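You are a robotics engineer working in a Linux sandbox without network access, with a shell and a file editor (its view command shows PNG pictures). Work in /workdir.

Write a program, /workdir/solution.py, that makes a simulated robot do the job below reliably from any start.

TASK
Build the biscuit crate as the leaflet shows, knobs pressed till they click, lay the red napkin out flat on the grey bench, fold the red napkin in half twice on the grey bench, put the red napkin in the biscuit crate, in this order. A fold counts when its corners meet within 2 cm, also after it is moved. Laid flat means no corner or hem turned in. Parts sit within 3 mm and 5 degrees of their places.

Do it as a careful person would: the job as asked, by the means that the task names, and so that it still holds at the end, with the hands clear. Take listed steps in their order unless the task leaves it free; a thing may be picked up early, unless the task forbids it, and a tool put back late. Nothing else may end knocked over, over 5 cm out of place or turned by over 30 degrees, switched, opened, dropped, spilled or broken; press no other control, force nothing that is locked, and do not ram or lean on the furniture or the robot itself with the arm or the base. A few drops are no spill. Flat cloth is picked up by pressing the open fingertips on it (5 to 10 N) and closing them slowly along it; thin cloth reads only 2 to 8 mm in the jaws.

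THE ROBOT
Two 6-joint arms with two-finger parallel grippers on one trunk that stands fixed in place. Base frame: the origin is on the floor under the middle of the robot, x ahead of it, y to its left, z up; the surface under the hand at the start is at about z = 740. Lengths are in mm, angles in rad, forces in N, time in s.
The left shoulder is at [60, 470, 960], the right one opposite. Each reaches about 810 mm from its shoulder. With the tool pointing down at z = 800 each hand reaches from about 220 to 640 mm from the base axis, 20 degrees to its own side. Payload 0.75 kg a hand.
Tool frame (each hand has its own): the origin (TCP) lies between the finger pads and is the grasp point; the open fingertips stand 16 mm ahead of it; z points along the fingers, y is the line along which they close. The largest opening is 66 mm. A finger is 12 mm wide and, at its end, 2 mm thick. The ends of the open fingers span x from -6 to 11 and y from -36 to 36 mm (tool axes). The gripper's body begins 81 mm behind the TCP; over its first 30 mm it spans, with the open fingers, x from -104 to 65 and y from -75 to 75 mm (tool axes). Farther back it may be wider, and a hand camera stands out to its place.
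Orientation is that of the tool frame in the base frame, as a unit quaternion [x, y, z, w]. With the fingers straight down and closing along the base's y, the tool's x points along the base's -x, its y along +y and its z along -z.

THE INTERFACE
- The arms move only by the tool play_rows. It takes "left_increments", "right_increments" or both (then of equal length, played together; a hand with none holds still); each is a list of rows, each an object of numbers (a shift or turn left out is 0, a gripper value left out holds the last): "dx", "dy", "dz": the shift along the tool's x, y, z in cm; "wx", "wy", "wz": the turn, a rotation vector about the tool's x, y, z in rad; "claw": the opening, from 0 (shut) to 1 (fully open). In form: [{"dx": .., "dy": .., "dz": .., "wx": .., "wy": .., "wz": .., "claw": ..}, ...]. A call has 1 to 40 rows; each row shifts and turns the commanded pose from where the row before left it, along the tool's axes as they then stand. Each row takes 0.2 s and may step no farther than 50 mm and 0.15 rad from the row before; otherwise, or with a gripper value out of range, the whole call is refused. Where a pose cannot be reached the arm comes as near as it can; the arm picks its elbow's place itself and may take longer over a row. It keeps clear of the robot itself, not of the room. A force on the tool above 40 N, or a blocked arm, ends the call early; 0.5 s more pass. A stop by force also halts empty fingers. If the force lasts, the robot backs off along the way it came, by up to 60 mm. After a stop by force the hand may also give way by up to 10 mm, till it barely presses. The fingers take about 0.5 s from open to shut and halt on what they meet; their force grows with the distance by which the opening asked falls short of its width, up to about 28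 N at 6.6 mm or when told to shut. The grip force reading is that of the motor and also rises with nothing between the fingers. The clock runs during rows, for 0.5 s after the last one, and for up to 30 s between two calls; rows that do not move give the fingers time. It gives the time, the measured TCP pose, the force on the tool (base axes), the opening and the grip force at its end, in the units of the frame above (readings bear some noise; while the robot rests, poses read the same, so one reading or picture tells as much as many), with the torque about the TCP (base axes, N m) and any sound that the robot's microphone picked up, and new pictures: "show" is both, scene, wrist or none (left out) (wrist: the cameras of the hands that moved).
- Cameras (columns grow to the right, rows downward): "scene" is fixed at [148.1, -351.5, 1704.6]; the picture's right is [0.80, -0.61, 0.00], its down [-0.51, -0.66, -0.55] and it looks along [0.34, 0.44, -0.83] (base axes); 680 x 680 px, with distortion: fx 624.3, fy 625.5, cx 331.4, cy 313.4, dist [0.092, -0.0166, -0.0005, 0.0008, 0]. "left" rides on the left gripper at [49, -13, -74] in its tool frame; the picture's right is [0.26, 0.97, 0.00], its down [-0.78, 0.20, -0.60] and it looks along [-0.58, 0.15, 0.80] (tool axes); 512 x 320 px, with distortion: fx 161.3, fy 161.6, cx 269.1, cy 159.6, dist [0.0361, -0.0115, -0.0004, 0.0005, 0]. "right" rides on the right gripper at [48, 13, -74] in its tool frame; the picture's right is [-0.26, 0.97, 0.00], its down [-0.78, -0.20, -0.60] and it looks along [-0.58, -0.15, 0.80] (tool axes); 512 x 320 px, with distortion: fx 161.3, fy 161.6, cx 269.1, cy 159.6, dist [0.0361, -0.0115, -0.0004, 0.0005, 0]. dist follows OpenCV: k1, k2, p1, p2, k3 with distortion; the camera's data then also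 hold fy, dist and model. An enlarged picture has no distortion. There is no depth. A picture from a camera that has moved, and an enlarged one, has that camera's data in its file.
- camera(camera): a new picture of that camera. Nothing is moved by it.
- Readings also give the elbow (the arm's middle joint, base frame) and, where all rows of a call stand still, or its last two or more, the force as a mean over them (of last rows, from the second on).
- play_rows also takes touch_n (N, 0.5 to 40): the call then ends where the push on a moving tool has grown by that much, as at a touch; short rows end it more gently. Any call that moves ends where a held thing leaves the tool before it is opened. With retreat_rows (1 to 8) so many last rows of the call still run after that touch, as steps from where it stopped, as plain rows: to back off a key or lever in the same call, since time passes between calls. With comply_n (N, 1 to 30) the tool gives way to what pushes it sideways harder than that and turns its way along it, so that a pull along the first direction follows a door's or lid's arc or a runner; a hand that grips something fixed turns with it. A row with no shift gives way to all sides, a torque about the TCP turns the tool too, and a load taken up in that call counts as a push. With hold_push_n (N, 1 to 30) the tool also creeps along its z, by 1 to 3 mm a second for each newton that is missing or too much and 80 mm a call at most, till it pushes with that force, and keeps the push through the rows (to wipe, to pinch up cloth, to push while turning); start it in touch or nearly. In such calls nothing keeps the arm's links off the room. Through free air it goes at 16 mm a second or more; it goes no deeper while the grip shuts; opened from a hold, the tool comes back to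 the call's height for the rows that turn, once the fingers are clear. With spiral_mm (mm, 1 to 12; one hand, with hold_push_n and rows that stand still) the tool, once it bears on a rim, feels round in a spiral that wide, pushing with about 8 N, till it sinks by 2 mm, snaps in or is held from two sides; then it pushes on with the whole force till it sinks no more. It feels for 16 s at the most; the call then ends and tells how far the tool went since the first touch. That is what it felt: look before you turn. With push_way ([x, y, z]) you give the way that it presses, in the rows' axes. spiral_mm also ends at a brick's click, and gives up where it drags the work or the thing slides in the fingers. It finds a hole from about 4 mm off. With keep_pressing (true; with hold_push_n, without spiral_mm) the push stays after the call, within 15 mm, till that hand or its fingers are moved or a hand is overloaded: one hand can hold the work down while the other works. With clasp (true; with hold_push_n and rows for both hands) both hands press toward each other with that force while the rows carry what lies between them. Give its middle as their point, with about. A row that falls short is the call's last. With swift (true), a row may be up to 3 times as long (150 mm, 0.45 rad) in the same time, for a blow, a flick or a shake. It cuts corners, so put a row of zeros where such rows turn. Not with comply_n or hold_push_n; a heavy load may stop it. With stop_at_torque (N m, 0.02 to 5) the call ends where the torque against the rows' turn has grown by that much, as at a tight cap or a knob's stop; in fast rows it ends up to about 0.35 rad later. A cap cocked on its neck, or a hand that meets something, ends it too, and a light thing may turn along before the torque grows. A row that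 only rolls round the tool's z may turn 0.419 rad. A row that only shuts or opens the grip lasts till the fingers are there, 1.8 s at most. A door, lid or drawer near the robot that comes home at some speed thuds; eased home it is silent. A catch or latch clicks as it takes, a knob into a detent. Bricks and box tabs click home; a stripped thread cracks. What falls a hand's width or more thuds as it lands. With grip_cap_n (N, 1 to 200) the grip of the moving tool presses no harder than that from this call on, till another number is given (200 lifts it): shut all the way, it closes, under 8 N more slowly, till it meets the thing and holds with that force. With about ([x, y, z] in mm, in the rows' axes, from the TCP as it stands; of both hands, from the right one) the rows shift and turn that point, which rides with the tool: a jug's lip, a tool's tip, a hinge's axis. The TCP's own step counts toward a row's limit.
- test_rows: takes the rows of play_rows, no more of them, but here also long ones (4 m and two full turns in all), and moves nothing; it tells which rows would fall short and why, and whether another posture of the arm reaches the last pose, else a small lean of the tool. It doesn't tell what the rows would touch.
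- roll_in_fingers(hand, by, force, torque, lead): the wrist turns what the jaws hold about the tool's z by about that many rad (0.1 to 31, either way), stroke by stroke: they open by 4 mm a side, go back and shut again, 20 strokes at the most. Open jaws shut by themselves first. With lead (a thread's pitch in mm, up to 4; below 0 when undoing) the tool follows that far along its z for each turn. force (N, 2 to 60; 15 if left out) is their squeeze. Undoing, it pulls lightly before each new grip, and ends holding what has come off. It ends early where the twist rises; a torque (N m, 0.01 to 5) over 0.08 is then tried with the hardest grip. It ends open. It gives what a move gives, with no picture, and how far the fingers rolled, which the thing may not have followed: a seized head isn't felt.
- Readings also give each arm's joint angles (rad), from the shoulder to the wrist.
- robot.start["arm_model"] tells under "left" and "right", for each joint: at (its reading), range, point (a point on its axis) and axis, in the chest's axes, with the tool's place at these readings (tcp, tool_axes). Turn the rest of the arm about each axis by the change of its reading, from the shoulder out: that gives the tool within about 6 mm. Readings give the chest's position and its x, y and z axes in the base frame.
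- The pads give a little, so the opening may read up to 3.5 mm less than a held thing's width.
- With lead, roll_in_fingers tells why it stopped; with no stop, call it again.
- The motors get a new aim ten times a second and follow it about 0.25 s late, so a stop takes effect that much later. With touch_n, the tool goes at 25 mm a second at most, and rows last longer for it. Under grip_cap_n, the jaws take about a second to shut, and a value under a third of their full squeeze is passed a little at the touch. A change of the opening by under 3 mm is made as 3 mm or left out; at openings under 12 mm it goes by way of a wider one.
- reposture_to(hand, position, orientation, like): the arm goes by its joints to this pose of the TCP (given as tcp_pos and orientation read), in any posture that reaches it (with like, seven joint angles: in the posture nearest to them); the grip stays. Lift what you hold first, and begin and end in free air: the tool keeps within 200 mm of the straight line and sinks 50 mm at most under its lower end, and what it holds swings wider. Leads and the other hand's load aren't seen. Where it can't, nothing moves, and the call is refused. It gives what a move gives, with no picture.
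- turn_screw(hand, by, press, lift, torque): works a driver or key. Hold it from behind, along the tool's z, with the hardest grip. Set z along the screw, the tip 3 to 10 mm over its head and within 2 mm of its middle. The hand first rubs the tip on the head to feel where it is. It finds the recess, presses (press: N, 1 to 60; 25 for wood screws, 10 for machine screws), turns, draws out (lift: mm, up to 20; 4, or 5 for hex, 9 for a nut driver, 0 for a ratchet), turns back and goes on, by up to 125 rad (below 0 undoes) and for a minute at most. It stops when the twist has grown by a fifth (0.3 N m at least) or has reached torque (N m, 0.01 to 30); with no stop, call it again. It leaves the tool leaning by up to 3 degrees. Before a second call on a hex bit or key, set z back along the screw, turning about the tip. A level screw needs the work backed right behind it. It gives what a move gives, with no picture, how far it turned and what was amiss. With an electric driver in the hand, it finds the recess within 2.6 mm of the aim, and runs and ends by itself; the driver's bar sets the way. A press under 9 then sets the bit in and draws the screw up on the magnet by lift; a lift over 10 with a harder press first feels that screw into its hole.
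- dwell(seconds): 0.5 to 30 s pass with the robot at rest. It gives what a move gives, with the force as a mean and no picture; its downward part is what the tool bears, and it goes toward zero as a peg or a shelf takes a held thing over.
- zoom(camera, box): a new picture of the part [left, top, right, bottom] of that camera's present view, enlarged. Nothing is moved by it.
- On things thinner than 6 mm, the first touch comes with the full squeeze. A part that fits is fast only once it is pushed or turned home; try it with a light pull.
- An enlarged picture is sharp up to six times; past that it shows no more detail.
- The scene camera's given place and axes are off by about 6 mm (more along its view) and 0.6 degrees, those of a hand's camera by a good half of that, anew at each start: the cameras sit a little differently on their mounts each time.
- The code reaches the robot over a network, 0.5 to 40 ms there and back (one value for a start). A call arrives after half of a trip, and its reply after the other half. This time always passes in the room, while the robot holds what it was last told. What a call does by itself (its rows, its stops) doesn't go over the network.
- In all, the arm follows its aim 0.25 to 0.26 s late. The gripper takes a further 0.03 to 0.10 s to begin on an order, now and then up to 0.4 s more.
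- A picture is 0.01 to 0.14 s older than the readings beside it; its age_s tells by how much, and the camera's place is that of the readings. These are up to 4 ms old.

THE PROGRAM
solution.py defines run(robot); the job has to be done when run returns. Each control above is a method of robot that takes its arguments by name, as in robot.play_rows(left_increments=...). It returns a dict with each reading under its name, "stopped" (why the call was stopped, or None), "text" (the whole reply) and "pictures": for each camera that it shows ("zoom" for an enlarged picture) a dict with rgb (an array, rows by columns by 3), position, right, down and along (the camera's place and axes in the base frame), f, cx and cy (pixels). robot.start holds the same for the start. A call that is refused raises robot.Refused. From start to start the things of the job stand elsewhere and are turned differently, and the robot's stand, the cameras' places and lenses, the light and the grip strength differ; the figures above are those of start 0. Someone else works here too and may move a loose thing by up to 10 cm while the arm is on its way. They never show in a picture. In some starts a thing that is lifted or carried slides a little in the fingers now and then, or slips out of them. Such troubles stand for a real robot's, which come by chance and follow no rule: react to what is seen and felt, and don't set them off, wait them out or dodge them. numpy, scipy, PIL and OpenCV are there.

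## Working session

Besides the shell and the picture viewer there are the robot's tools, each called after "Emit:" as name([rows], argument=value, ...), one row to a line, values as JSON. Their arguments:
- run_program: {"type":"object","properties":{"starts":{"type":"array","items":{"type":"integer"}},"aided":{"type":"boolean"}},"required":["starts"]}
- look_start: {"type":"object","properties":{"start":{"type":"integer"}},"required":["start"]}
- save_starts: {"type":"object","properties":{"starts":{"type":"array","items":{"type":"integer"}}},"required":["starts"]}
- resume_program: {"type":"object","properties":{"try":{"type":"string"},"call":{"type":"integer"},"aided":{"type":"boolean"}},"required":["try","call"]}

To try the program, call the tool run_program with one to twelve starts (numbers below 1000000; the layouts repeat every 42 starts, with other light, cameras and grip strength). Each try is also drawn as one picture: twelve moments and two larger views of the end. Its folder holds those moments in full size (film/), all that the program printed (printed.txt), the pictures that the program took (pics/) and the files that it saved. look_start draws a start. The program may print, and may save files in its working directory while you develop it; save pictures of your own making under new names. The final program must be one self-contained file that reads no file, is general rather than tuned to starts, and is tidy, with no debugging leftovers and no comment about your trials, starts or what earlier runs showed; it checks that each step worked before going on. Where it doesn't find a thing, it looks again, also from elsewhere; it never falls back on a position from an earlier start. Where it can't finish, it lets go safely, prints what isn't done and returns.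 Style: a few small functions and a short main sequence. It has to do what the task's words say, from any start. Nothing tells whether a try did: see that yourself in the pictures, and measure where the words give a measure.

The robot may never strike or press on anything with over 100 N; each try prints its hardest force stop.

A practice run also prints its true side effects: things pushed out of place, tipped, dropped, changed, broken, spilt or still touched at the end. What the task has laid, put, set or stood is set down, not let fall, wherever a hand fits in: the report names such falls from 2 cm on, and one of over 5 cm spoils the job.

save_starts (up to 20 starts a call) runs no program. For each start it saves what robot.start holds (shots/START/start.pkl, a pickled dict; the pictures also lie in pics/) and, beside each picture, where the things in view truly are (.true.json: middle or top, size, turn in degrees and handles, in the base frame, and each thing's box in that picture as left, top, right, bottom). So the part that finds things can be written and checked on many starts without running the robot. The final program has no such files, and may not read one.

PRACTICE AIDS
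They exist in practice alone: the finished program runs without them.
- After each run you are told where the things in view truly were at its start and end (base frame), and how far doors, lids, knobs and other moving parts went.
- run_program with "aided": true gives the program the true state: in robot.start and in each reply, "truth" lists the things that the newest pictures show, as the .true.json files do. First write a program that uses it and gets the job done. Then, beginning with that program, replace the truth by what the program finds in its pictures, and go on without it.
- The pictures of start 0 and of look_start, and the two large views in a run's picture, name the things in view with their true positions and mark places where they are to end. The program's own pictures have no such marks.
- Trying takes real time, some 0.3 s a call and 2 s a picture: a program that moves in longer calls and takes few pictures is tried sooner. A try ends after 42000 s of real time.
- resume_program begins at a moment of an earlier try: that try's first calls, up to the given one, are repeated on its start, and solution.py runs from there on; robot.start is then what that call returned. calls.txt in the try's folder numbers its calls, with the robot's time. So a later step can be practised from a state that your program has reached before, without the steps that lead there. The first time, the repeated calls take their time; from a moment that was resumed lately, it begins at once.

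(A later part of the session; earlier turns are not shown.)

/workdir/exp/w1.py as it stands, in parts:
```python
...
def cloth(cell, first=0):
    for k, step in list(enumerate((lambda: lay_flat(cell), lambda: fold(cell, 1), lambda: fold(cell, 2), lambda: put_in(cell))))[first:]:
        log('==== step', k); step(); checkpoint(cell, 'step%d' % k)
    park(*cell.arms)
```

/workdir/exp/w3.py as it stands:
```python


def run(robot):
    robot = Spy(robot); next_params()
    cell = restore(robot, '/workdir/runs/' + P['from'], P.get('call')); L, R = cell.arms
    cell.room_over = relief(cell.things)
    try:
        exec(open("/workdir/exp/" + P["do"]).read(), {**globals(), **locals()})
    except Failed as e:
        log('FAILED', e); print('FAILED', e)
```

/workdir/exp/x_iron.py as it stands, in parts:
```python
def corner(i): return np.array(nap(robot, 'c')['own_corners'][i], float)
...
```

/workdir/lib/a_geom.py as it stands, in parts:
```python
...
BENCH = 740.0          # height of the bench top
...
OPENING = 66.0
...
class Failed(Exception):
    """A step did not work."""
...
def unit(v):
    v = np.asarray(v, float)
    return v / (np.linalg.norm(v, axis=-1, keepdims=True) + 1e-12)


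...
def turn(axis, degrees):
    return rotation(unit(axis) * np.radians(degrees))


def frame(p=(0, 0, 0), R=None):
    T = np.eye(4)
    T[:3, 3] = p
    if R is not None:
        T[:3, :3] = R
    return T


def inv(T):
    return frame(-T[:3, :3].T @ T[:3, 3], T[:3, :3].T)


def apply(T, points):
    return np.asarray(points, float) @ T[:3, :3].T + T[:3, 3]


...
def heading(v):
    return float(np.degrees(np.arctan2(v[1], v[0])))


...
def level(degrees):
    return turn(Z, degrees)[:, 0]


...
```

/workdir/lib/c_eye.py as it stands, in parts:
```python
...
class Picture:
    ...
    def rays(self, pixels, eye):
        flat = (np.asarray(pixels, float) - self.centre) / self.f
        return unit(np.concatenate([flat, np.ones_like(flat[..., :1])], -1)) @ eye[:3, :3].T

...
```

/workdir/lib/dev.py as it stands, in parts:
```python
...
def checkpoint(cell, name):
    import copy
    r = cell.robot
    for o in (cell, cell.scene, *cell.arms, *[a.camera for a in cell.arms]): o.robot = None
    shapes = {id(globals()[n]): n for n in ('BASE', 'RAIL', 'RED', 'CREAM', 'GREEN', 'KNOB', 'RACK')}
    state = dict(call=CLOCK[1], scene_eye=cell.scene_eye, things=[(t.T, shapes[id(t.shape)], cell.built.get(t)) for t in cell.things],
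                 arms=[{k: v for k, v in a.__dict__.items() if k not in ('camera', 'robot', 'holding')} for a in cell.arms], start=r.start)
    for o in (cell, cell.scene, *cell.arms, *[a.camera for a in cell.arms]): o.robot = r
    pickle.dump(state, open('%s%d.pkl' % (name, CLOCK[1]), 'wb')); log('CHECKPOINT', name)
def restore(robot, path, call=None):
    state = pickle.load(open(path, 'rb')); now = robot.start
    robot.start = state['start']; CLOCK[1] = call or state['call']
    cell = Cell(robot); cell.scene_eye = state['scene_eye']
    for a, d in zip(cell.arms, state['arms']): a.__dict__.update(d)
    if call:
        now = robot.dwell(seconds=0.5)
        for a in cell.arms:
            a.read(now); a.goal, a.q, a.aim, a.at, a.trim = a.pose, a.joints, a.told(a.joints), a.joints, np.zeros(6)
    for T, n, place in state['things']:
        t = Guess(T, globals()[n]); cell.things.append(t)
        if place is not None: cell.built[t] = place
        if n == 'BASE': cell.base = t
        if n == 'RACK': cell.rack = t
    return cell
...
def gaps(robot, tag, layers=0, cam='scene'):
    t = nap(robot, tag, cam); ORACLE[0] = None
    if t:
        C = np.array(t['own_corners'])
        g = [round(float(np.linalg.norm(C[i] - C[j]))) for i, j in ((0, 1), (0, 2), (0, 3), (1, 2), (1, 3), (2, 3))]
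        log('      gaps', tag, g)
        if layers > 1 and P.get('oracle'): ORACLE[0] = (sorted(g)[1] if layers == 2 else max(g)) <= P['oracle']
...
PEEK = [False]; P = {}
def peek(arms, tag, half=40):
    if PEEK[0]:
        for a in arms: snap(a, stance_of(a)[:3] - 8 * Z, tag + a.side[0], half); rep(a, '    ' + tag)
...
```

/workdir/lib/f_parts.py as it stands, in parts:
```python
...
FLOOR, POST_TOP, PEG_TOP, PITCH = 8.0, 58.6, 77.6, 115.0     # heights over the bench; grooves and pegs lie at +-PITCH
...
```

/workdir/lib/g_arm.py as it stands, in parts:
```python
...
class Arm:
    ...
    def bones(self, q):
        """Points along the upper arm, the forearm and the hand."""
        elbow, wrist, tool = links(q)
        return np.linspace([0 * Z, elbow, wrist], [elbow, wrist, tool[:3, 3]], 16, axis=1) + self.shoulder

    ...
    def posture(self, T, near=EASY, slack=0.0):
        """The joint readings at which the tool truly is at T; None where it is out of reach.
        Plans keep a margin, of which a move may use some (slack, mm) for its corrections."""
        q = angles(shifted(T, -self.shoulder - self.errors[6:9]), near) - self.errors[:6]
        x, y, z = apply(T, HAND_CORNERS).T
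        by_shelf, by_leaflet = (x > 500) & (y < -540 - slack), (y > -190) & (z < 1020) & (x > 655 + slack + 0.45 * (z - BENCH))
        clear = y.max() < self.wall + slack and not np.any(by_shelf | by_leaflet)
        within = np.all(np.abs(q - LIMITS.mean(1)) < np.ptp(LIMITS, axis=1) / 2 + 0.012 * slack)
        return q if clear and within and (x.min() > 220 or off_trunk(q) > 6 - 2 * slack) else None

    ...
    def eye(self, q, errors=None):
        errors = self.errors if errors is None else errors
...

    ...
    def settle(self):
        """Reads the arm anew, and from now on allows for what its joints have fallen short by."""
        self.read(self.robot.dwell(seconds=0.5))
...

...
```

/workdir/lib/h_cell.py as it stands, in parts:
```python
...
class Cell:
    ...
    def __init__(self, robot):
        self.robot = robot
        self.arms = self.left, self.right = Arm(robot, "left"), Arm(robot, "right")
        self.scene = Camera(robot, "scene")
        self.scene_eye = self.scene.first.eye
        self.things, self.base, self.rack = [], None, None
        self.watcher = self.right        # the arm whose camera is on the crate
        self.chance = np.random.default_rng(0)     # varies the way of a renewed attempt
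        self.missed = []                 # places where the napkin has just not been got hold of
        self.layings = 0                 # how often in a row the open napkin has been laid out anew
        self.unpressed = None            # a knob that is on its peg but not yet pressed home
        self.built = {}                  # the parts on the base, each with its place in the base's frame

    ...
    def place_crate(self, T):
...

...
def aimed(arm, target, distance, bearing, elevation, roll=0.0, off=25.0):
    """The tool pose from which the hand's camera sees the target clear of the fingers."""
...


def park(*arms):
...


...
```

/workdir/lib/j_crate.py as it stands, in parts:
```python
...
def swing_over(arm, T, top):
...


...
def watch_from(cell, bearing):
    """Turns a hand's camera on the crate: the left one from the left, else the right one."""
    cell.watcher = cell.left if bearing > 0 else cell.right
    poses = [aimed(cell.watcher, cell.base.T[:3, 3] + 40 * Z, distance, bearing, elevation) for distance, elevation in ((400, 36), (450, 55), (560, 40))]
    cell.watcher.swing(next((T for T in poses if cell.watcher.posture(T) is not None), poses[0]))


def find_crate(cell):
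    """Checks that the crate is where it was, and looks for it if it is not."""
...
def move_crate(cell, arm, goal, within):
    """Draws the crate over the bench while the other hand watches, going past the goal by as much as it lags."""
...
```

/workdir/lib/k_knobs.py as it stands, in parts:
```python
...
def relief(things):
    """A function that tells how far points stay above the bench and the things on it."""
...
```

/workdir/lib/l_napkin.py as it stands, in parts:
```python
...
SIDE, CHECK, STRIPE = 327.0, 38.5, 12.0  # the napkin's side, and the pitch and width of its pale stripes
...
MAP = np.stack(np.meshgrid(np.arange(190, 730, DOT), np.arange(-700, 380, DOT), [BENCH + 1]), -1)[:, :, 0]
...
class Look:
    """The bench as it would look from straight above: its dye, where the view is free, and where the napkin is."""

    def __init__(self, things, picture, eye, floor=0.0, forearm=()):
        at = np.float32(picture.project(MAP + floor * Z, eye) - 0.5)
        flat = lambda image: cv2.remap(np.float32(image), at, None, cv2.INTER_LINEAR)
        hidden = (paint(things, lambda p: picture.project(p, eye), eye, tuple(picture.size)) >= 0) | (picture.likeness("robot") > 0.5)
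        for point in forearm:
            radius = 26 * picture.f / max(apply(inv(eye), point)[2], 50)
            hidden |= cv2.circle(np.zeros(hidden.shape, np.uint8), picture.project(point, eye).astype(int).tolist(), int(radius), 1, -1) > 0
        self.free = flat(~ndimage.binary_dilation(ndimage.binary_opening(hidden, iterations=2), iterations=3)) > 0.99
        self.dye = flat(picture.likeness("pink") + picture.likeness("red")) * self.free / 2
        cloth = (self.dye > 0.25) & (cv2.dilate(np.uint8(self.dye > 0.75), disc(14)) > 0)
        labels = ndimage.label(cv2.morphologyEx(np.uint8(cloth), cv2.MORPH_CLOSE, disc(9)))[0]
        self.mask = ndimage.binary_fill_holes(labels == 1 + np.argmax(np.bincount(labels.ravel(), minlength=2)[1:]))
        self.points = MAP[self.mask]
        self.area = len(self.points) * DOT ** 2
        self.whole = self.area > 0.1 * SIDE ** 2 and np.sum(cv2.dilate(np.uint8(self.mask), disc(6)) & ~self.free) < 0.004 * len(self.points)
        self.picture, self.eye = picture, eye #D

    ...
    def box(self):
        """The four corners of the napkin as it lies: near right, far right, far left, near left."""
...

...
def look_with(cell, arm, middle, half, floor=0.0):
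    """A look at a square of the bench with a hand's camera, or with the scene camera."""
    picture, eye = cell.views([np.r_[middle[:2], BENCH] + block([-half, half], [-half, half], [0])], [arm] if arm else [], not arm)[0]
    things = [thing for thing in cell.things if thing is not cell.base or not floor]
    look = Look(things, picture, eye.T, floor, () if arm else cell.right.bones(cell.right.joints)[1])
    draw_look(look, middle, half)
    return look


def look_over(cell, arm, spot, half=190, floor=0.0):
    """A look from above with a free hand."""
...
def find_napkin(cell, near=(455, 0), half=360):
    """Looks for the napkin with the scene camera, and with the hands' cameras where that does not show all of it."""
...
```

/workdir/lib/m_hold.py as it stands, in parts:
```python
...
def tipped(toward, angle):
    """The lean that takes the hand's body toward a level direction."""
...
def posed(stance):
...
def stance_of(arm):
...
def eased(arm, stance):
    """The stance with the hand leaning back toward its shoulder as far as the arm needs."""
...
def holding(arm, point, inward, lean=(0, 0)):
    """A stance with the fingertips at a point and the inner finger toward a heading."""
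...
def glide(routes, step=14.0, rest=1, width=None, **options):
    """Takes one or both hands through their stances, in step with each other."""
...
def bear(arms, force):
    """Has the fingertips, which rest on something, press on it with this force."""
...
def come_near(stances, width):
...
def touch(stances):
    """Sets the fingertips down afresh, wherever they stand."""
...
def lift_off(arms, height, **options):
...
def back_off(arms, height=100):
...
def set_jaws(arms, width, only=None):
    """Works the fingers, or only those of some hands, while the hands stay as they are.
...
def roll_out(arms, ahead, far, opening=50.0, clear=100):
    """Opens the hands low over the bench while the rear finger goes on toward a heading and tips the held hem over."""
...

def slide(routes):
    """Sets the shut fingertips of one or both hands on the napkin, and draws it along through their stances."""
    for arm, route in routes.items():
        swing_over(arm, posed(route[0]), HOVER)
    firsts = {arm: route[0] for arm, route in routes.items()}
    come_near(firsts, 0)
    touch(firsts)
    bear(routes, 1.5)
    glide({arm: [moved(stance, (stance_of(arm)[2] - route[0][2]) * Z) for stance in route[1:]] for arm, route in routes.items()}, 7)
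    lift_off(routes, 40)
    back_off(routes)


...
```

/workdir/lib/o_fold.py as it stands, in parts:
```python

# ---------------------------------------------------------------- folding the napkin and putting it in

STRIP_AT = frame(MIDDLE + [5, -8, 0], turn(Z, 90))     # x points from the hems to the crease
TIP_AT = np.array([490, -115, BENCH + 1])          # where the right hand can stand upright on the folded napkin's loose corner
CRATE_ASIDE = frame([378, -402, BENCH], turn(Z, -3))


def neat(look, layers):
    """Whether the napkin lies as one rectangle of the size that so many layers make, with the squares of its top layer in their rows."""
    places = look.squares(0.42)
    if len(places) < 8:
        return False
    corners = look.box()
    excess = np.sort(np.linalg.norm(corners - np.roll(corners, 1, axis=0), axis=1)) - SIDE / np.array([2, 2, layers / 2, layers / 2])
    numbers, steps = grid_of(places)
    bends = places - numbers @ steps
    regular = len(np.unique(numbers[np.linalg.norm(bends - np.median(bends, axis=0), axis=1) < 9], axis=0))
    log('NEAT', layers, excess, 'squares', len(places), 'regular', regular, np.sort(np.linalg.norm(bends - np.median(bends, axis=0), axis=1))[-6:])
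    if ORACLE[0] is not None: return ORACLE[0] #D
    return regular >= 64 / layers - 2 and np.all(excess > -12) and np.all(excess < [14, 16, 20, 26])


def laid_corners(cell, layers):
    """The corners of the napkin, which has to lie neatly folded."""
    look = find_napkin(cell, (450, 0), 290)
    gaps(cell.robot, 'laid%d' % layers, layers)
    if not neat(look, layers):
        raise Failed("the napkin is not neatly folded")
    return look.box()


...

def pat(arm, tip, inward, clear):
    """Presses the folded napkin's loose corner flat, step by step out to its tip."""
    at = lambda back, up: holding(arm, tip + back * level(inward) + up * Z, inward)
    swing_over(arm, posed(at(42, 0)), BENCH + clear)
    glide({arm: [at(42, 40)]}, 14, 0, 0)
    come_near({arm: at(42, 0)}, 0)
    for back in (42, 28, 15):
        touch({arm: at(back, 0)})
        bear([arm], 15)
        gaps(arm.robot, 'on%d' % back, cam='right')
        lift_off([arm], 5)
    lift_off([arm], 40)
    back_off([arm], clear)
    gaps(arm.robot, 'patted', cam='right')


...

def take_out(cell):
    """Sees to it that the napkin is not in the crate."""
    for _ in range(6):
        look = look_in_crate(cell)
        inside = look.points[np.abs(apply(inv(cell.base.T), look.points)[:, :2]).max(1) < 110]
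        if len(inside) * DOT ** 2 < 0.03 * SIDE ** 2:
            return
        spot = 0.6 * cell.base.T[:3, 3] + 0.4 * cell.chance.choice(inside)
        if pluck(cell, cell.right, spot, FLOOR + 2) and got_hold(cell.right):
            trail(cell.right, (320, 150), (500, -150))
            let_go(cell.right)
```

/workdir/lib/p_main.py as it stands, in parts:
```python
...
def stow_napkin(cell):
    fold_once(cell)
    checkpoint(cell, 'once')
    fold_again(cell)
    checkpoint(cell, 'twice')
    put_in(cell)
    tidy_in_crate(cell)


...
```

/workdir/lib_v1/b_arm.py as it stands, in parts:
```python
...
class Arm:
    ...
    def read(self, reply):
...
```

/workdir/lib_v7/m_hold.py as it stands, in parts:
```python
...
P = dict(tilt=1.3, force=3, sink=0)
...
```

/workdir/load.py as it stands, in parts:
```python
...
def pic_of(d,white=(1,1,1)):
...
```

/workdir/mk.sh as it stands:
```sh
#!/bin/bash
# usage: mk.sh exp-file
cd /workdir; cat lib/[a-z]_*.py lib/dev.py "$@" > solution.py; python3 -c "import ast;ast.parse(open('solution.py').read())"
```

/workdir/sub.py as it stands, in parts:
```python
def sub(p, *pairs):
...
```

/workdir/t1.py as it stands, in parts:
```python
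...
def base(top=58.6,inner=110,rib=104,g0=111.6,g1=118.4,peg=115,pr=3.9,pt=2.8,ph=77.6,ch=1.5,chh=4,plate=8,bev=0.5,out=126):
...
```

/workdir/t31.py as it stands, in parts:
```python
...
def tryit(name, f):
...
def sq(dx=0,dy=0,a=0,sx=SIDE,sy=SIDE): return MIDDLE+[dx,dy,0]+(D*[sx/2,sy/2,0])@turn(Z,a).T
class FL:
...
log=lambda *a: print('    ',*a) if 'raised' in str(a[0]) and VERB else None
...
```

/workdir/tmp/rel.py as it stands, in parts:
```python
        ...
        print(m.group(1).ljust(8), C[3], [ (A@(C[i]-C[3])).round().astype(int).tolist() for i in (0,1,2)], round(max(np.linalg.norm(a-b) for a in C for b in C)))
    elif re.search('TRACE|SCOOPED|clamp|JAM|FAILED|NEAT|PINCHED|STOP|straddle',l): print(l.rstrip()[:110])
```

View /workdir/tmp/m.jpg

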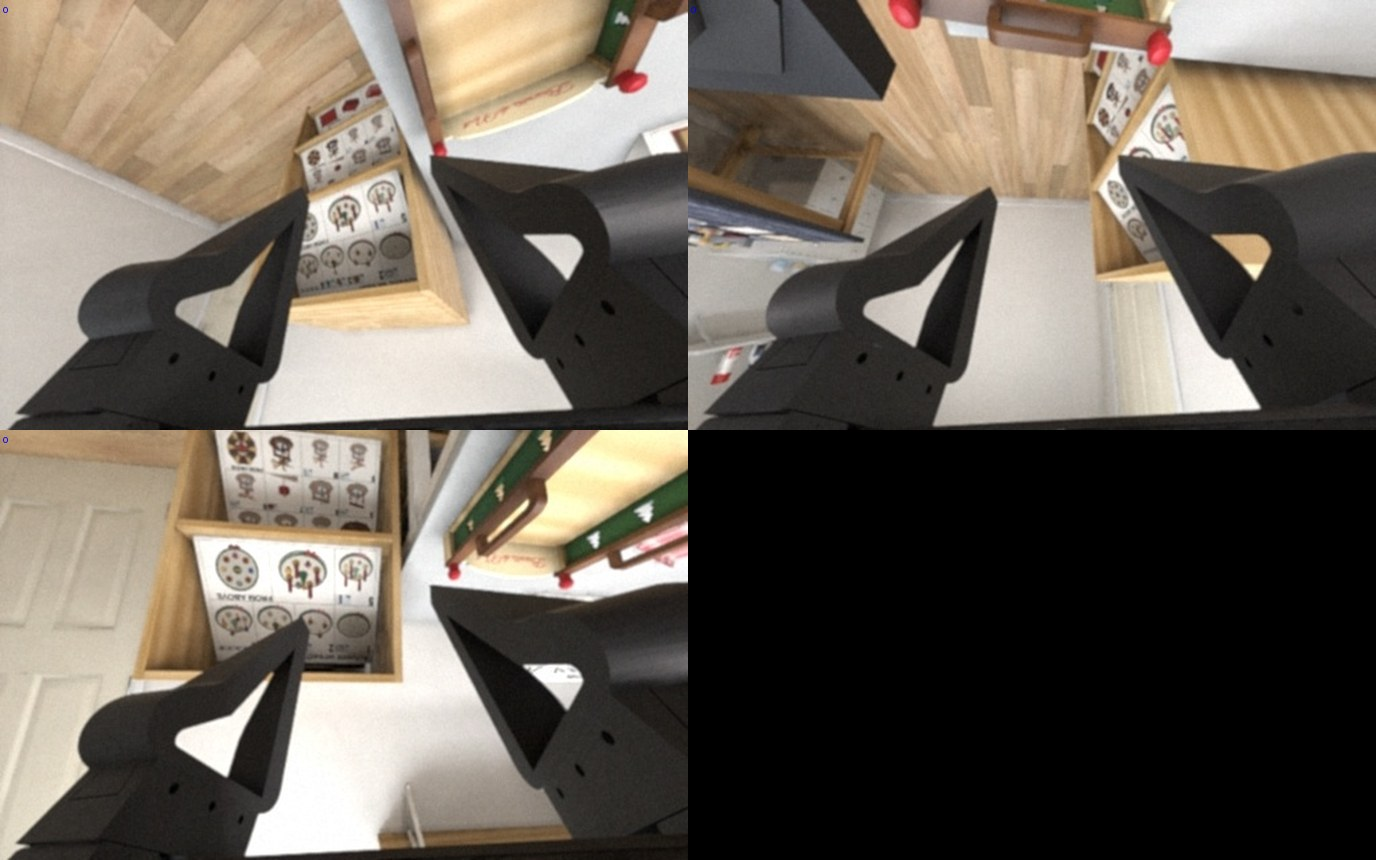

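```bash
cd /workdir; cat mock.py | head -50; cat t31.py; cat > tmp/e.py <<'EOF'
from sub import sub
sub('lib/l_napkin.py',
("def __init__(self, things, picture, eye, floor=0.0, forearm=()):","def __init__(self, things, picture, eye, floor=0.0, forearm=(), region=True):"),
("self.free = flat(~ndimage.binary_dilation(ndimage.binary_opening(hidden, iterations=2), iterations=3)) > 0.99",
 "self.free = region & (flat(~ndimage.binary_dilation(ndimage.binary_opening(hidden, iterations=2), iterations=3)) > 0.99)\n        self.warmth = flat(picture.warmth)"),
("""    look = Look(things, picture, eye.T, floor, () if arm else cell.right.bones(cell.right.joints)[1])
""","""    region = np.abs(apply(inv(cell.base.T), MAP)[..., :2]).max(2) < 108 if floor else MAP[..., 1] > cell.bench_end
    look = Look(things, picture, eye.T, floor, () if arm else cell.right.bones(cell.right.joints)[1], region)
"""))
sub('lib/h_cell.py',
("""        self.built = {} ""","""        self.bench_end = -np.inf         # where the bench ends on the right, once that has been seen
        self.built = {} """))
sub('lib/m_hold.py',
("def slide(routes):","def slide(routes, force=1.5):"),
("bear(routes, 1.5)","bear(routes, force)"))
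s=open('lib/o_fold.py').read()
a=s.index('def pat(')
s=s[:a]+'''def loose_corner(corners):
    """The place where the twice folded napkin's four corners meet, and the heading from there into the cloth."""
    tip = max(corners, key=lambda corner: corner @ level(-70))
    return tip, heading(corners.mean(0) - tip)


def draw_near(arm, corners, by):
    """Slides the folded napkin over the bench by its leading corner."""
    lead = max(corners, key=lambda corner: corner @ by)
    spot = lead + 42 * unit(corners.mean(0) - lead) + 3 * Z
    slide({arm: [holding(arm, spot + k * by, heading(lead - arm.shoulder) + 90 * arm.inner) for k in np.linspace(0, 1, 5)]}, 4)


def pat(arm, tip, inward, clear=115):
    """Presses the folded napkin's loose corner flat, step by step out to its tip."""
    at = lambda back, up=0: holding(arm, tip + back * level(inward) + (2 + up) * Z, inward)
    swing_over(arm, posed(at(30)), BENCH + clear)
    glide({arm: [at(30, 40)]}, 14, 0, 0)
    come_near({arm: at(42)}, 0)
    for back in (28, 15):
        touch({arm: at(back)})
        bear([arm], 15)
        lift_off([arm], 5)
    back_off([arm], clear)
    gaps(arm.robot, 'patted', cam='right')


def press_fold(cell):
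    """Draws the folded napkin to where the right hand can stand upright on it, and presses its corners together."""
    corners = laid_corners(cell, 4)
    for _ in range(3):
        if np.linalg.norm(TIP_AT - loose_corner(corners)[0]) > 50:
            draw_near(cell.right, corners, TIP_AT - loose_corner(corners)[0])
            corners = laid_corners(cell, 4)
    pat(cell.right, *loose_corner(corners))


# ---------------------------------------------------------------- putting the napkin in

CRATE_ASIDE = frame([378, -402, BENCH], turn(Z, -3))
CRATE_AHEAD = frame([628, -385, BENCH], turn(Z, -3))
LANE = 368.0                             # how far ahead the folded napkin is slid to the bench's end
OVERHANG = 46.0


def find_bench_end(cell):
    """Notes where the grey bench gives way to the wooden floor on the right."""
    cell.bench_end, ys = -np.inf, MAP[:, 0, 1]
    for y in (-510, -470, -560):
        look = look_over(cell, cell.right, (LANE, y), 170)
        seen = look.free & (np.abs(MAP[..., 0] - LANE) < 70)
        warmth = np.ma.array(look.warmth, mask=~seen).mean(1).filled(np.nan)
        drop = np.nan_to_num(np.convolve(warmth, np.repeat([-1, 0, 1], [6, 1, 6]) / 6, "same")) * (ys < -460)
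        log('BENCH END', ys[drop.argmax()], float(drop.max()))
        if drop.max() > 0.15:
            cell.bench_end = ys[drop.argmax()]
            return
    raise Failed("the bench's end is not to be seen")


def hang_over(cell):
    """Slides the folded napkin, loose corner first, till that stands out over the bench's end. Gives that corner."""
    arm, corners = cell.right, laid_corners(cell, 4)
    for _ in range(7):
        tip, inward = loose_corner(corners)
        log('TRACE hang over', tip, inward)
        if tip[1] < cell.bench_end - OVERHANG + 8 and abs(tip[0] - LANE) < 25 and abs(inward - 90) < 15:
            return tip, inward
        goal = [LANE, max(tip[1] - 260, cell.bench_end - OVERHANG), tip[2]]
        ways = zip(np.linspace(tip, goal, 7), np.interp(range(7), [0, 3], [inward, 90]))
        slide({arm: [holding(arm, point + (OVERHANG + 13) * level(way) + 3 * Z, way) for point, way in ways]}, 6)
        corners = laid_corners(cell, 4, look_over(cell, arm, goal + 100 * Y))
    raise Failed("the folded napkin does not come to the bench's end")


def take_by_faces(cell, tip, inward):
    """Shuts the right hand on the overhanging corner from above and below, and lifts the napkin by it. False if it gets no hold."""
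    arm = cell.right
    at = lambda along, up, lean: np.r_[tip + along * level(inward) + up * Z, tipped(-level(inward), lean), inward - 90]
    swing_over(arm, posed(at(-30, 0, 1.25)), BENCH + 90)
    glide({arm: [at(-30, 0, 1.25), at(HELD, 2, 1.25)]}, 10, 2, OPENING)
    arm.settle()
    peek([arm], 'round', 60)
    set_jaws([arm], 20)
    set_jaws([arm], 0.5)
    log('TRACE shut', arm.width, arm.squeeze)
    peek([arm], 'shut')
    gaps(cell.robot, 'shut', cam='right')
    if arm.width < 1.2:
        glide({arm: [at(-30, 0, 1.25), at(-30, 90, 1.25)]}, 10, 0, OPENING)
        return False
    glide({arm: [at(HELD + 5, 25, 1.1), at(70, 85, 0.7), at(150, 190, 0.2), at(165, 300, 0)]})
    return True


def put_in(cell):
    """Lays the folded napkin down from one corner of the crate toward the opposite one."""
    arm = cell.right
    inward = lambda: heading(cell.base.T[:, 0]) + 135
    route = lambda *stops: {arm: [holding(arm, cell.base.T[:3, 3] + along * level(inward()) + (FLOOR + up) * Z, inward()) for along, up in stops]}
    move_crate(cell, arm, CRATE_AHEAD, 13)
    find_bench_end(cell)
    checkpoint(cell, 'ahead')
    if not any(take_by_faces(cell, *hang_over(cell)) for _ in range(3)):
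        raise Failed("the folded napkin is not taken up")
    gaps(cell.robot, 'hang')
    back_off([arm], 345)
    watch_from(cell, 100)
    find_crate(cell)
    glide(route((70, 337), (85, 232)), 14, 3)
    checkpoint(cell, 'over')
    glide(route((85, 202), (50, 150), (5, 98), *P.get('lay', ((-40, 50), (-62, 20)))), 8, 2)
    gaps(cell.robot, 'laid', cam='right')
    peek([arm], 'laid', 70)
    roll_out([arm], inward() + 180, *P.get('roll', (14, 36)), 180)
    park(cell.left)


def look_in_crate(cell):
    back_off([cell.right], 180)
    return look_over(cell, cell.right, cell.base.T[:3, 3], 140, FLOOR + 3)


def tidy_in_crate(cell):
    """Presses down the corners by which the napkin was held, and checks that it is still neatly folded."""
    arm, look = cell.right, look_in_crate(cell)
    gaps(cell.robot, 'in', 4, 'right')
    if look.area > 0.15 * SIDE ** 2:
        neat(look, 4) #D
        tip = apply(cell.base.T, np.clip(apply(inv(cell.base.T), look.box()[1]), -84, 84)) + FLOOR * Z
        pat(arm, tip, heading(cell.base.T[:, 0]) + 135, 180)
        look = look_in_crate(cell)
        gaps(cell.robot, 'stroked', 4, 'right')
    if not neat(look, 4):
        raise Failed("the napkin does not lie folded in the crate")


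'''+s[s.index('def take_out('):]
s=s.replace('''CRATE_ASIDE = frame([378, -402, BENCH], turn(Z, -3))


def neat''','''

def neat''').replace("# ---------------------------------------------------------------- folding the napkin and putting it in","# ---------------------------------------------------------------- folding the napkin")
s=s.replace('''OVERHANG = 46.0
''','''OVERHANG, HELD = 46.0, 34.0              # how far its corner stands out there, and how much of that the hand takes
''')
s=s.replace('''def laid_corners(cell, layers):
    """The corners of the napkin, which has to lie neatly folded."""
    look = find_napkin(cell, (450, 0), 290)
    gaps(cell.robot, 'laid%d' % layers, layers)''','''def laid_corners(cell, layers, look=None):
    """The corners of the napkin, which has to lie neatly folded."""
    cam = 'right' if look else 'scene' #D
    look = look or find_napkin(cell, (450, 0), 290)
    gaps(cell.robot, 'laid%d' % layers, layers, cam)''')
open('lib/o_fold.py','w').write(s)
sub('lib/p_main.py',("""    checkpoint(cell, 'twice')
""","""    press_fold(cell)
    checkpoint(cell, 'twice')
"""))
EOF
python3 tmp/e.py
```

```text
exec(open('lk.py').read())
P={}; ORACLE=[None]; CLOCK=[0,0]
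for _n in ('draw','draw_look','rep','nap','gaps','peek','snap','checkpoint'): globals()[_n]=lambda *a,**k:None
deg=lambda g: np.r_[g[:3], np.degrees(g[3:])]
class Mock:
    class Refused(Exception): pass
    def __init__(s, n=3):
        s.start=pickle.load(open(f'shots/{n}/start.pkl','rb')); s.t=0.0; s.w={'left':66.,'right':66.}
    def bind(s, cell): s.cell=cell; s.T={a.side:a.aim.copy() for a in cell.arms}
    def reply(s):
        r=dict(stopped=None,text='',clock=s.t)
        for a in s.cell.arms:
            T=s.T[a.side]; q=angles(shifted(T,-a.shoulder),a.q)+lags(a.q).mean(0); T=a.told(q)
            r.update({a.side+'_tcp_pos':T[:3,3],a.side+'_orientation':Rotation.from_matrix(T[:3,:3]).as_quat(),a.side+'_joint angles':np.insert(q*a.signs,2,0),a.side+'_width':s.w[a.side],a.side+'_grasp_force':1.5,a.side+'_wrist_force':[0,0,0]})
        return r
    def play_rows(s,**k):
        for side in s.T:
            for row in k.get(side+'_increments',[]):
                s.T[side]=s.T[side]@frame(10*np.array([row['dx'],row['dy'],row['dz']]),rotation([row['wx'],row['wy'],row['wz']]))
                assert 0<=row.get('claw',0)<=1
                s.w[side]=row.get('claw',s.w[side]/66)*66 or 5
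        if between_hands(*s.T.values())<3: print("HANDS CLOSE", between_hands(*s.T.values()))
        s.t+=0.5+0.2*max(len(v) for a,v in k.items() if 'incr' in a); return s.reply()
    def reposture_to(s,hand,position,orientation,like): s.T[hand]=frame(position,Rotation.from_quat(orientation).as_matrix()); s.t+=2; return s.reply()
    def dwell(s,seconds): s.t+=seconds; return s.reply()
def fresh(n=3):
    r=Mock(n); c=Cell(r); r.bind(c); c.base=Guess(CRATE_ASIDE,BASE); c.things=[c.base]
    for sh,x,y in ((CREAM,1,0),(RED,-1,0),(GREEN,0,1),(GREEN,0,-1),(RAIL,0,1),(RAIL,0,-1)):
        t=Guess(np.eye(4),sh); c.things.append(t); c.built[t]=frame([x*PITCH,y*PITCH,POST_TOP if sh is RAIL else FLOOR],turn(Z,90*x))
    for x in (-PITCH,PITCH):
        for y in (-PITCH,PITCH): t=Guess(np.eye(4),KNOB); c.things.append(t); c.built[t]=frame([x,y,POST_TOP+8])
    c.place_crate(CRATE_ASIDE); c.room_over=relief(c.things); park(*c.arms); return c
exec(open('mock.py').read())
import glob, traceback
def tryit(name, f):
    c=fresh()
    t=c.robot.t
    try: r=f(c); print('OK', name, round(c.robot.t-t), r if not isinstance(r,np.ndarray) else '')
    except Exception as e: print('FAIL', name, repr(e)); traceback.print_exc(limit=-3) if not isinstance(e,Failed) else None
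D=np.array([[-1,-1,0],[1,-1,0],[1,1,0],[-1,1,0]])
def sq(dx=0,dy=0,a=0,sx=SIDE,sy=SIDE): return MIDDLE+[dx,dy,0]+(D*[sx/2,sy/2,0])@turn(Z,a).T
class FL:
    dye=np.zeros(MAP.shape[:2]); free=dye; area=1e6
    def __init__(s,hem): s.hem=hem
    def edge(s,p,i): return p
    def box(s): return s.hem
log=lambda *a: print('    ',*a) if 'raised' in str(a[0]) and VERB else None
VERB=0
look_with=lambda cell,arm,middle,half,floor=0: FL(sq(378-450,-402,0,166,166))
```

```bash
cd /workdir; cat > t41.py <<'EOF'
exec(open('t31.py').read())
find_crate=lambda c: None
def ahead(c): c.place_crate(CRATE_AHEAD); c.room_over=relief(c.things); return c
tryit('ahead', lambda c: move_crate(c,c.right,CRATE_AHEAD,13))
tryit('back', lambda c: move_crate(ahead(c),c.right,CRATE_ASIDE,13))
def packet(tip,inw): 
    return np.array([tip+165*level(inw+45),tip,tip+165*level(inw-45),tip+233*level(inw)])
for end in (-575,-520):
    def go(c):
        ahead(c); c.bench_end=end
        seq=[packet(TIP_AT+[-20,-30,0],115),packet(np.array([LANE,-405,741]),90),packet(np.array([LANE,end-46,741]),90)]
        globals()['laid_corners']=lambda *a: seq.pop(0)
        return hang_over(c)
    tryit(('hang',end),go)
    for x,a in itertools.product((-25,0,25),(-15,0,15)):
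        def go(c):
            ahead(c); globals()['set_jaws']=lambda *a: None
            r=take_by_faces(c,np.array([LANE+x,end-46,741.]),90+a); return r
        tryit(('take',end,x,a),go)
find_bench_end=lambda c: look_over(c,c.right,(LANE,-510),170)
hang_over=lambda c:(np.array([LANE,-620,741.]),90)
neat=lambda *a: True
look_with=lambda cell,arm,middle,half,floor=0: FL(sq(628-450+10,-385-10,0,166,166))
for d in itertools.product((-13,13),(-13,13),(-8,8)):
    def go(c):
        c.place_crate(frame(CRATE_AHEAD[:3,3]+[.99*d[0],.99*d[1],0],turn(Z,-3+d[2]))); put_in(c); s=stance_of(c.right); tidy_in_crate(c); return s.round(2).tolist()
    tryit(('put',d),go)
EOF
python3 t41.py
```

```text
FAIL ahead Failed('the left arm cannot reach [ 584. -152.  995.]')
FAIL back Failed('the left arm cannot reach [ 587. -151.  995.]')
OK ('hang', -575) 45 (array([ 368., -621.,  741.]), 89.99999999990999)
OK ('take', -575, -25, -15) 14 True
OK ('take', -575, -25, 0) 14 True
FAIL ('take', -575, -25, 15) Failed('the right arm cannot reach [ 358. -664.  746.]')
FAIL ('take', -575, 0, -15) Failed('the right arm cannot reach [ 414. -463. 1057.]')
OK ('take', -575, 0, 0) 13 True
FAIL ('take', -575, 0, 15) Failed('the right arm cannot reach [ 383. -664.  746.]')
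FAIL ('take', -575, 25, -15) Failed('the right arm cannot reach [ 401. -604.  748.]')
FAIL ('take', -575, 25, 0) Failed('the right arm cannot reach [ 397. -666.  746.]')
FAIL ('take', -575, 25, 15) Failed('the right arm cannot reach [ 408. -664.  746.]')
OK ('hang', -520) 43 (array([ 368., -566.,  741.]), 89.99999999990999)
OK ('take', -520, -25, -15) 14 True
OK ('take', -520, -25, 0) 14 True
FAIL ('take', -520, -25, 15) Failed('the right arm cannot reach [ 358. -609.  746.]')
FAIL ('take', -520, 0, -15) Failed('the right arm cannot reach [ 414. -408. 1057.]')
OK ('take', -520, 0, 0) 13 True
FAIL ('take', -520, 0, 15) Failed('the right arm cannot reach [ 383. -609.  746.]')
FAIL ('take', -520, 25, -15) Failed('the right arm cannot reach [ 401. -549.  748.]')
FAIL ('take', -520, 25, 0) Failed('the right arm cannot reach [ 397. -611.  746.]')
FAIL ('take', -520, 25, 15) Failed('the right arm cannot reach [ 408. -609.  746.]')
FAIL ('put', (-13, -13, -8)) Failed('the left arm cannot reach [ 574. -164.  995.]')
FAIL ('put', (-13, -13, 8)) Failed('the left arm cannot reach [ 574. -164.  995.]')
FAIL ('put', (-13, 13, -8)) Failed('the left arm cannot reach [ 574. -138.  995.]')
FAIL ('put', (-13, 13, 8)) Failed('the left arm cannot reach [ 574. -138.  995.]')
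FAIL ('put', (13, -13, -8)) Failed('the left arm cannot reach [ 600. -164.  995.]')
FAIL ('put', (13, -13, 8)) Failed('the left arm cannot reach [ 600. -164.  995.]')
FAIL ('put', (13, 13, -8)) Failed('the left arm cannot reach [ 600. -138.  995.]')
FAIL ('put', (13, 13, 8)) Failed('the left arm cannot reach [ 600. -138.  995.]')
```

```bash
cd /workdir; cat > t42.py <<'EOF'
exec(open('load.py').read())
ds=[pickle.load(open(f'runs/154_start13/o{i}.pkl','rb')) for i in range(3)]
ps=[pic_of(d) for d in ds]; print(ps[0].size)
k=ps[0].size[0]/688
def tri(obs):
    A=np.zeros((3,3));b=np.zeros(3)
    for i,px in obs:
        r=ps[i].rays(np.array(px)*k,ds[i]['eye']); M=np.eye(3)-np.outer(r,r); A+=M;b+=M@ds[i]['eye'][:3,3]
    return np.linalg.solve(A,b)
print(tri([(0,(428,290)),(2,(401,681-430))]), tri([(0,(405,160)),(2,(400,540-430))]), tri([(1,(1097,279)),(2,(135,677-430))]))
EOF
python3 t42.py
```

```text
[512 320]
[ 583.66 -598.74 1019.77] [ 575.19 -598.67  709.87] [-320.57 -255.7  1037.01]
```

```bash
cd /workdir; cat > tmp/e.py <<'EOF'
from sub import sub
sub('lib/g_arm.py',("(x > 500) & (y < -540 - slack)","(x > 550) & (y < -540 - slack)"))
sub('lib/j_crate.py',("""    poses = [aimed(cell.watcher, cell.base.T[:3, 3] + 40 * Z, distance, bearing, elevation) for distance, elevation in ((400, 36), (450, 55), (560, 40))]
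""","""    middle = cell.base.T[:3, 3] + 40 * Z
    views = (400, bearing, 36), (450, bearing, 55), (560, bearing, 40), (520, heading(cell.watcher.shoulder - middle), 36)
    poses = [aimed(cell.watcher, middle, *view) for view in views]
"""))
sub('lib/o_fold.py',("""    arm = cell.right
    at = lambda along, up, lean:""","""    arm, inward = cell.right, np.clip(inward, 80, 93)
    at = lambda along, up, lean:"""),
("at(150, 190, 0.2), at(165, 300, 0)]})","eased(arm, at(150, 190, 0.1))]})\n    back_off([arm], 345)"),
("""    back_off([arm], 345)
    watch_from""","    watch_from"))
EOF
python3 tmp/e.py; python3 t41.py
```

```text
FAIL ahead Failed('the left arm cannot reach [ 584. -152.  995.]')
FAIL back Failed('the left arm cannot reach [ 587. -151.  995.]')
OK ('hang', -575) 45 (array([ 368., -621.,  741.]), 89.99999999990999)
OK ('take', -575, -25, -15) 14 True
OK ('take', -575, -25, 0) 14 True
OK ('take', -575, -25, 15) 14 True
OK ('take', -575, 0, -15) 14 True
OK ('take', -575, 0, 0) 14 True
OK ('take', -575, 0, 15) 14 True
OK ('take', -575, 25, -15) 14 True
OK ('take', -575, 25, 0) 14 True
FAIL ('take', -575, 25, 15) Failed('the right arm cannot reach [ 399. -666.  746.]')
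OK ('hang', -520) 43 (array([ 368., -566.,  741.]), 89.99999999990999)
OK ('take', -520, -25, -15) 14 True
OK ('take', -520, -25, 0) 14 True
OK ('take', -520, -25, 15) 14 True
OK ('take', -520, 0, -15) 14 True
OK ('take', -520, 0, 0) 14 True
OK ('take', -520, 0, 15) 14 True
OK ('take', -520, 25, -15) 14 True
OK ('take', -520, 25, 0) 14 True
OK ('take', -520, 25, 15) 14 True
FAIL ('put', (-13, -13, -8)) Failed('the left arm cannot reach [ 574. -164.  995.]')
FAIL ('put', (-13, -13, 8)) Failed('the left arm cannot reach [ 574. -164.  995.]')
OK ('put', (-13, 13, -8)) 70 [667.51, -450.01, 920.0, 0.02, -0.42, 34.0]
OK ('put', (-13, 13, 8)) 70 [686.59, -432.42, 920.0, 0.04, -0.48, 50.0]
FAIL ('put', (13, -13, -8)) Failed('the left arm cannot reach [ 600. -164.  995.]')
FAIL ('put', (13, -13, 8)) Failed('the left arm cannot reach [ 600. -164.  995.]')
FAIL ('put', (13, 13, -8)) Failed('the left arm cannot reach [ 600. -138.  995.]')
FAIL ('put', (13, 13, 8)) Failed('the left arm cannot reach [ 600. -138.  995.]')
```

```bash
cd /workdir; sed -i 's/(520, heading(cell.watcher.shoulder - middle), 36)/(620, heading(cell.watcher.shoulder - middle), 36)/' lib/j_crate.py; sed -i 's/inward = cell.right, np.clip(inward, 80, 93)/inward = cell.right, np.clip(inward, 80, 90)/' lib/o_fold.py; python3 t41.py | grep -v "OK ('take"; cat > exp/d_f4.py <<'EOF'
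PEEK[0] = True
put_in(cell); checkpoint(cell, 'in'); tidy_in_crate(cell); log('STOWED')
EOF
sed -i "s/state = dict(call=CLOCK\[1\], /state = dict(call=CLOCK[1], end=cell.bench_end, /; s/cell.scene_eye = state\['scene_eye'\]/cell.scene_eye = state['scene_eye']; cell.bench_end = state.get('end', -np.inf)/" lib/dev.py; sed -i "s/|straddle/|straddle|BENCH|CHECKP| move | crate |dragged/" tmp/rel.py
echo '[{"from":"148_start13/twice813.pkl","call":850,"do":"d_f4.py","oracle":70}]' > tmp/params.json; ./mk.sh exp/w3.py
```

```text
OK ahead 22 None
OK back 22 None
OK ('hang', -575) 45 (array([ 368., -621.,  741.]), 89.99999999990999)
OK ('hang', -520) 43 (array([ 368., -566.,  741.]), 89.99999999990999)
FAIL ('put', (-13, -13, -8)) Failed('the right arm cannot reach [ 668. -474.  790.]')
OK ('put', (-13, -13, 8)) 70 [686.56, -458.14, 920.0, 0.02, -0.48, 50.0]
OK ('put', (-13, 13, -8)) 70 [667.51, -450.01, 920.0, 0.02, -0.42, 34.0]
OK ('put', (-13, 13, 8)) 70 [686.59, -432.42, 920.0, 0.04, -0.48, 50.0]
FAIL ('put', (13, -13, -8)) Failed('the right arm cannot reach [ 691. -474.  790.]')
OK ('put', (13, -13, 8)) 70 [711.59, -457.94, 920.0, 0.02, -0.6, 50.0]
OK ('put', (13, 13, -8)) 71 [692.93, -449.93, 920.0, 0.03, -0.48, 34.0]
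OK ('put', (13, 13, 8)) 70 [711.24, -432.15, 920.0, 0.05, -0.6, 50.0]
```

```bash
cd /workdir; sed -i 's/CRATE_AHEAD = frame(\[628, -385, BENCH\]/CRATE_AHEAD = frame([638, -370, BENCH]/; s/TIP_AT = np.array(\[490, -115/TIP_AT = np.array([455, -115/' lib/o_fold.py; python3 t41.py | grep FAIL; ./mk.sh exp/w3.py
```

```text
FAIL ('put', (13, -13, -8)) Failed('the right arm cannot reach [ 713. -463.  762.]')
```

Emit:
resume_program(try="148_start13", call=850, aided=true)

```text
start 13: the program ran to its end; ended at 1277 s after 91 calls; force stops 0; side effects: none; picture: runs/155_start13/film.png
truly, at the start (base frame, mm): crate base middle [464.0, 87.0, 779.0], turned -101.0 degrees; green fir side middle [499.0, 437.0, 773.0], turned 0.0 degrees; red star side middle [499.0, 402.0, 773.0], turned 0.0 degrees; cream arched side middle [499.0, 367.0, 784.0], turned 0.0 degrees; green fir side middle [500.0, 332.0, 773.0], turned 0.0 degrees; handle rail middle [499.0, 518.0, 781.0], turned 0.0 degrees; handle rail middle [499.0, 475.0, 781.0], turned 0.0 degrees; red corner knob middle [296.0, 506.0, 751.0], turned -63.0 degrees; red corner knob middle [282.0, 429.0, 751.0], turned -5.0 degrees; red corner knob middle [377.0, 285.0, 751.0], turned -68.0 degrees; red corner knob middle [286.0, 331.0, 751.0], turned 159.0 degrees; red napkin middle [483.0, -229.0, 757.0], its own corners [[441.0, -255.0, 740.0], [388.0, -229.0, 757.0], [434.0, -199.0, 771.0], [572.0, -304.0, 741.0]], 25% lying open; grey bench top [645.0, 30.0, 740.0], turned 90.0 degrees; biscuit crate top [464.0, 87.0, 749.0], turned -101.0 degrees; crate parts board middle [474.0, 422.0, 750.0], turned -90.0 degrees
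truly, at the end (base frame, mm): crate base middle [623.0, -377.0, 779.0], turned -97.0 degrees; green fir side middle [608.0, -491.0, 775.0], turned 173.0 degrees; red star side middle [509.0, -363.0, 775.0], turned -97.0 degrees; cream arched side middle [738.0, -391.0, 786.0], turned 83.0 degrees; green fir side middle [638.0, -263.0, 775.0], turned -7.0 degrees; handle rail middle [608.0, -491.0, 822.0], turned 173.0 degrees; handle rail middle [638.0, -263.0, 822.0], turned -7.0 degrees; red corner knob middle [495.0, -476.0, 823.0], turned 42.0 degrees; red corner knob middle [752.0, -277.0, 823.0], turned 58.0 degrees; red corner knob middle [723.0, -505.0, 823.0], turned -54.0 degrees; red corner knob middle [524.0, -248.0, 823.0], turned 116.0 degrees; red napkin middle [621.0, -368.0, 758.0], its own corners [[678.0, -462.0, 759.0], [592.0, -473.0, 751.0], [686.0, -473.0, 751.0], [685.0, -463.0, 753.0]], 27% lying open; grey bench top [645.0, 30.0, 740.0], turned 90.0 degrees; biscuit crate top [623.0, -377.0, 749.0], turned -97.0 degrees; crate parts board middle [474.0, 422.0, 750.0], turned -90.0 degrees
FAILED the napkin does not lie folded in the crate
```

```bash
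cd /workdir; python3 tmp/rel.py; d=$(ls -td runs/*/ | head -1); python3 show.py 280 $d/p*.jpg $d/v*.jpg
```

```text
runs/155_start13/
1135 #851    TRUTH crate base [ 370. -406.  779.]
1135 #851    TRUTH crate parts board [474. 422. 750.]
1138 #854 crate 0 0.57 [ 0.2 -0.4  0.2]
1138 #854 move [263.9  25.6  -0.6]
1141 #857 crate 0 0.55 [-0.2  0.3  0. ]
1152 #860    TRUTH crate base [ 623. -377.  779.]
1153 #862 crate 0 0.58 [-2.   0.6 -4.1]
1153 #862   dragged [10.  -5.1  4.1] [-21.8  -6.4   3.3]
1157 #866 crate 0 0.70 [ 0.3 -0.7 -0. ]
1157 #866 move [ 9.8 -4.4  4.1]
1160 #869 BENCH END -574.00 0.30
1160 #869 CHECKPOINT ahead
laid4    [ 474. -153.  743.] [[-4, -4, 7], [0, -1, -2], [0, -3, -1]] 10
1163 #873 NEAT 4 [ 5.2  8.1  8.2 13.2] squares 18 regular 17 [ 2.1  2.4  4.1  4.5  6.6 18.5]
1163 #873 TRACE hang over [ 478.8 -147.7  741. ] 115.48
laid4    [ 361. -413.  743.] [[-6, -2, 8], [-2, -1, -2], [-1, -3, -1]] 11
1188 #886 NEAT 4 [ 7.2  9.2  9.3 12.3] squares 18 regular 17 [ 2.6  2.8  3.3  3.9  5.5 18.5]
1188 #886 TRACE hang over [ 367.6 -406.9  741. ] 88.28
laid4    [ 361. -620.  734.] [[-4, -4, 13], [-13, 11, -22], [-1, -4, -1]] 39
1209 #898 NEAT 4 [ 6.7  9.8 12.1 16.6] squares 17 regular 17 [2.4 2.4 2.7 2.9 4.3 6. ]
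1209 #898 TRACE hang over [ 365.9 -623.9  741. ] 88.78
1219 #905 TRACE shut 2.60 30.10
shut     [ 362. -620.  754.] [[-4, -3, 0], [-13, 8, -41], [-1, -3, -3]] 44
hang     [ 363. -483. 1106.] [[-4, -2, -1], [52, -112, -291], [0, -4, 2]] 317
1228 #912 crate 0 0.74 [ 0.  -0.5 -0. ]
1235 #913 CHECKPOINT over
laid     [ 655. -423.  787.] [[-1, -5, -3], [-19, -81, -36], [2, -4, 2]] 91
1249 #919 CHECKPOINT in
in       [ 674. -456.  760.] [[-8, -1, 3], [-56, -71, -9], [6, -2, 0]] 94
1252 #924 NEAT 4 [ 1.8 11.4 24.  38.9] squares 21 regular 14 [14.5 15.8 17.3 18.1 20.3 22.6]
patted   [ 685. -463.  753.] [[-6, -4, 6], [-59, -73, -2], [8, -6, -2]] 94
stroked  [ 685. -463.  753.] [[-6, -4, 6], [-59, -73, -2], [8, -6, -2]] 94
1277 #941 NEAT 4 [10.1 14.9 25.1 40.4] squares 20 regular 14 [ 9.3 17.5 18.4 19.8 20.1 20.2]
1277 #941 FAILED the napkin does not lie folded in the crate
(1400, 840)
```

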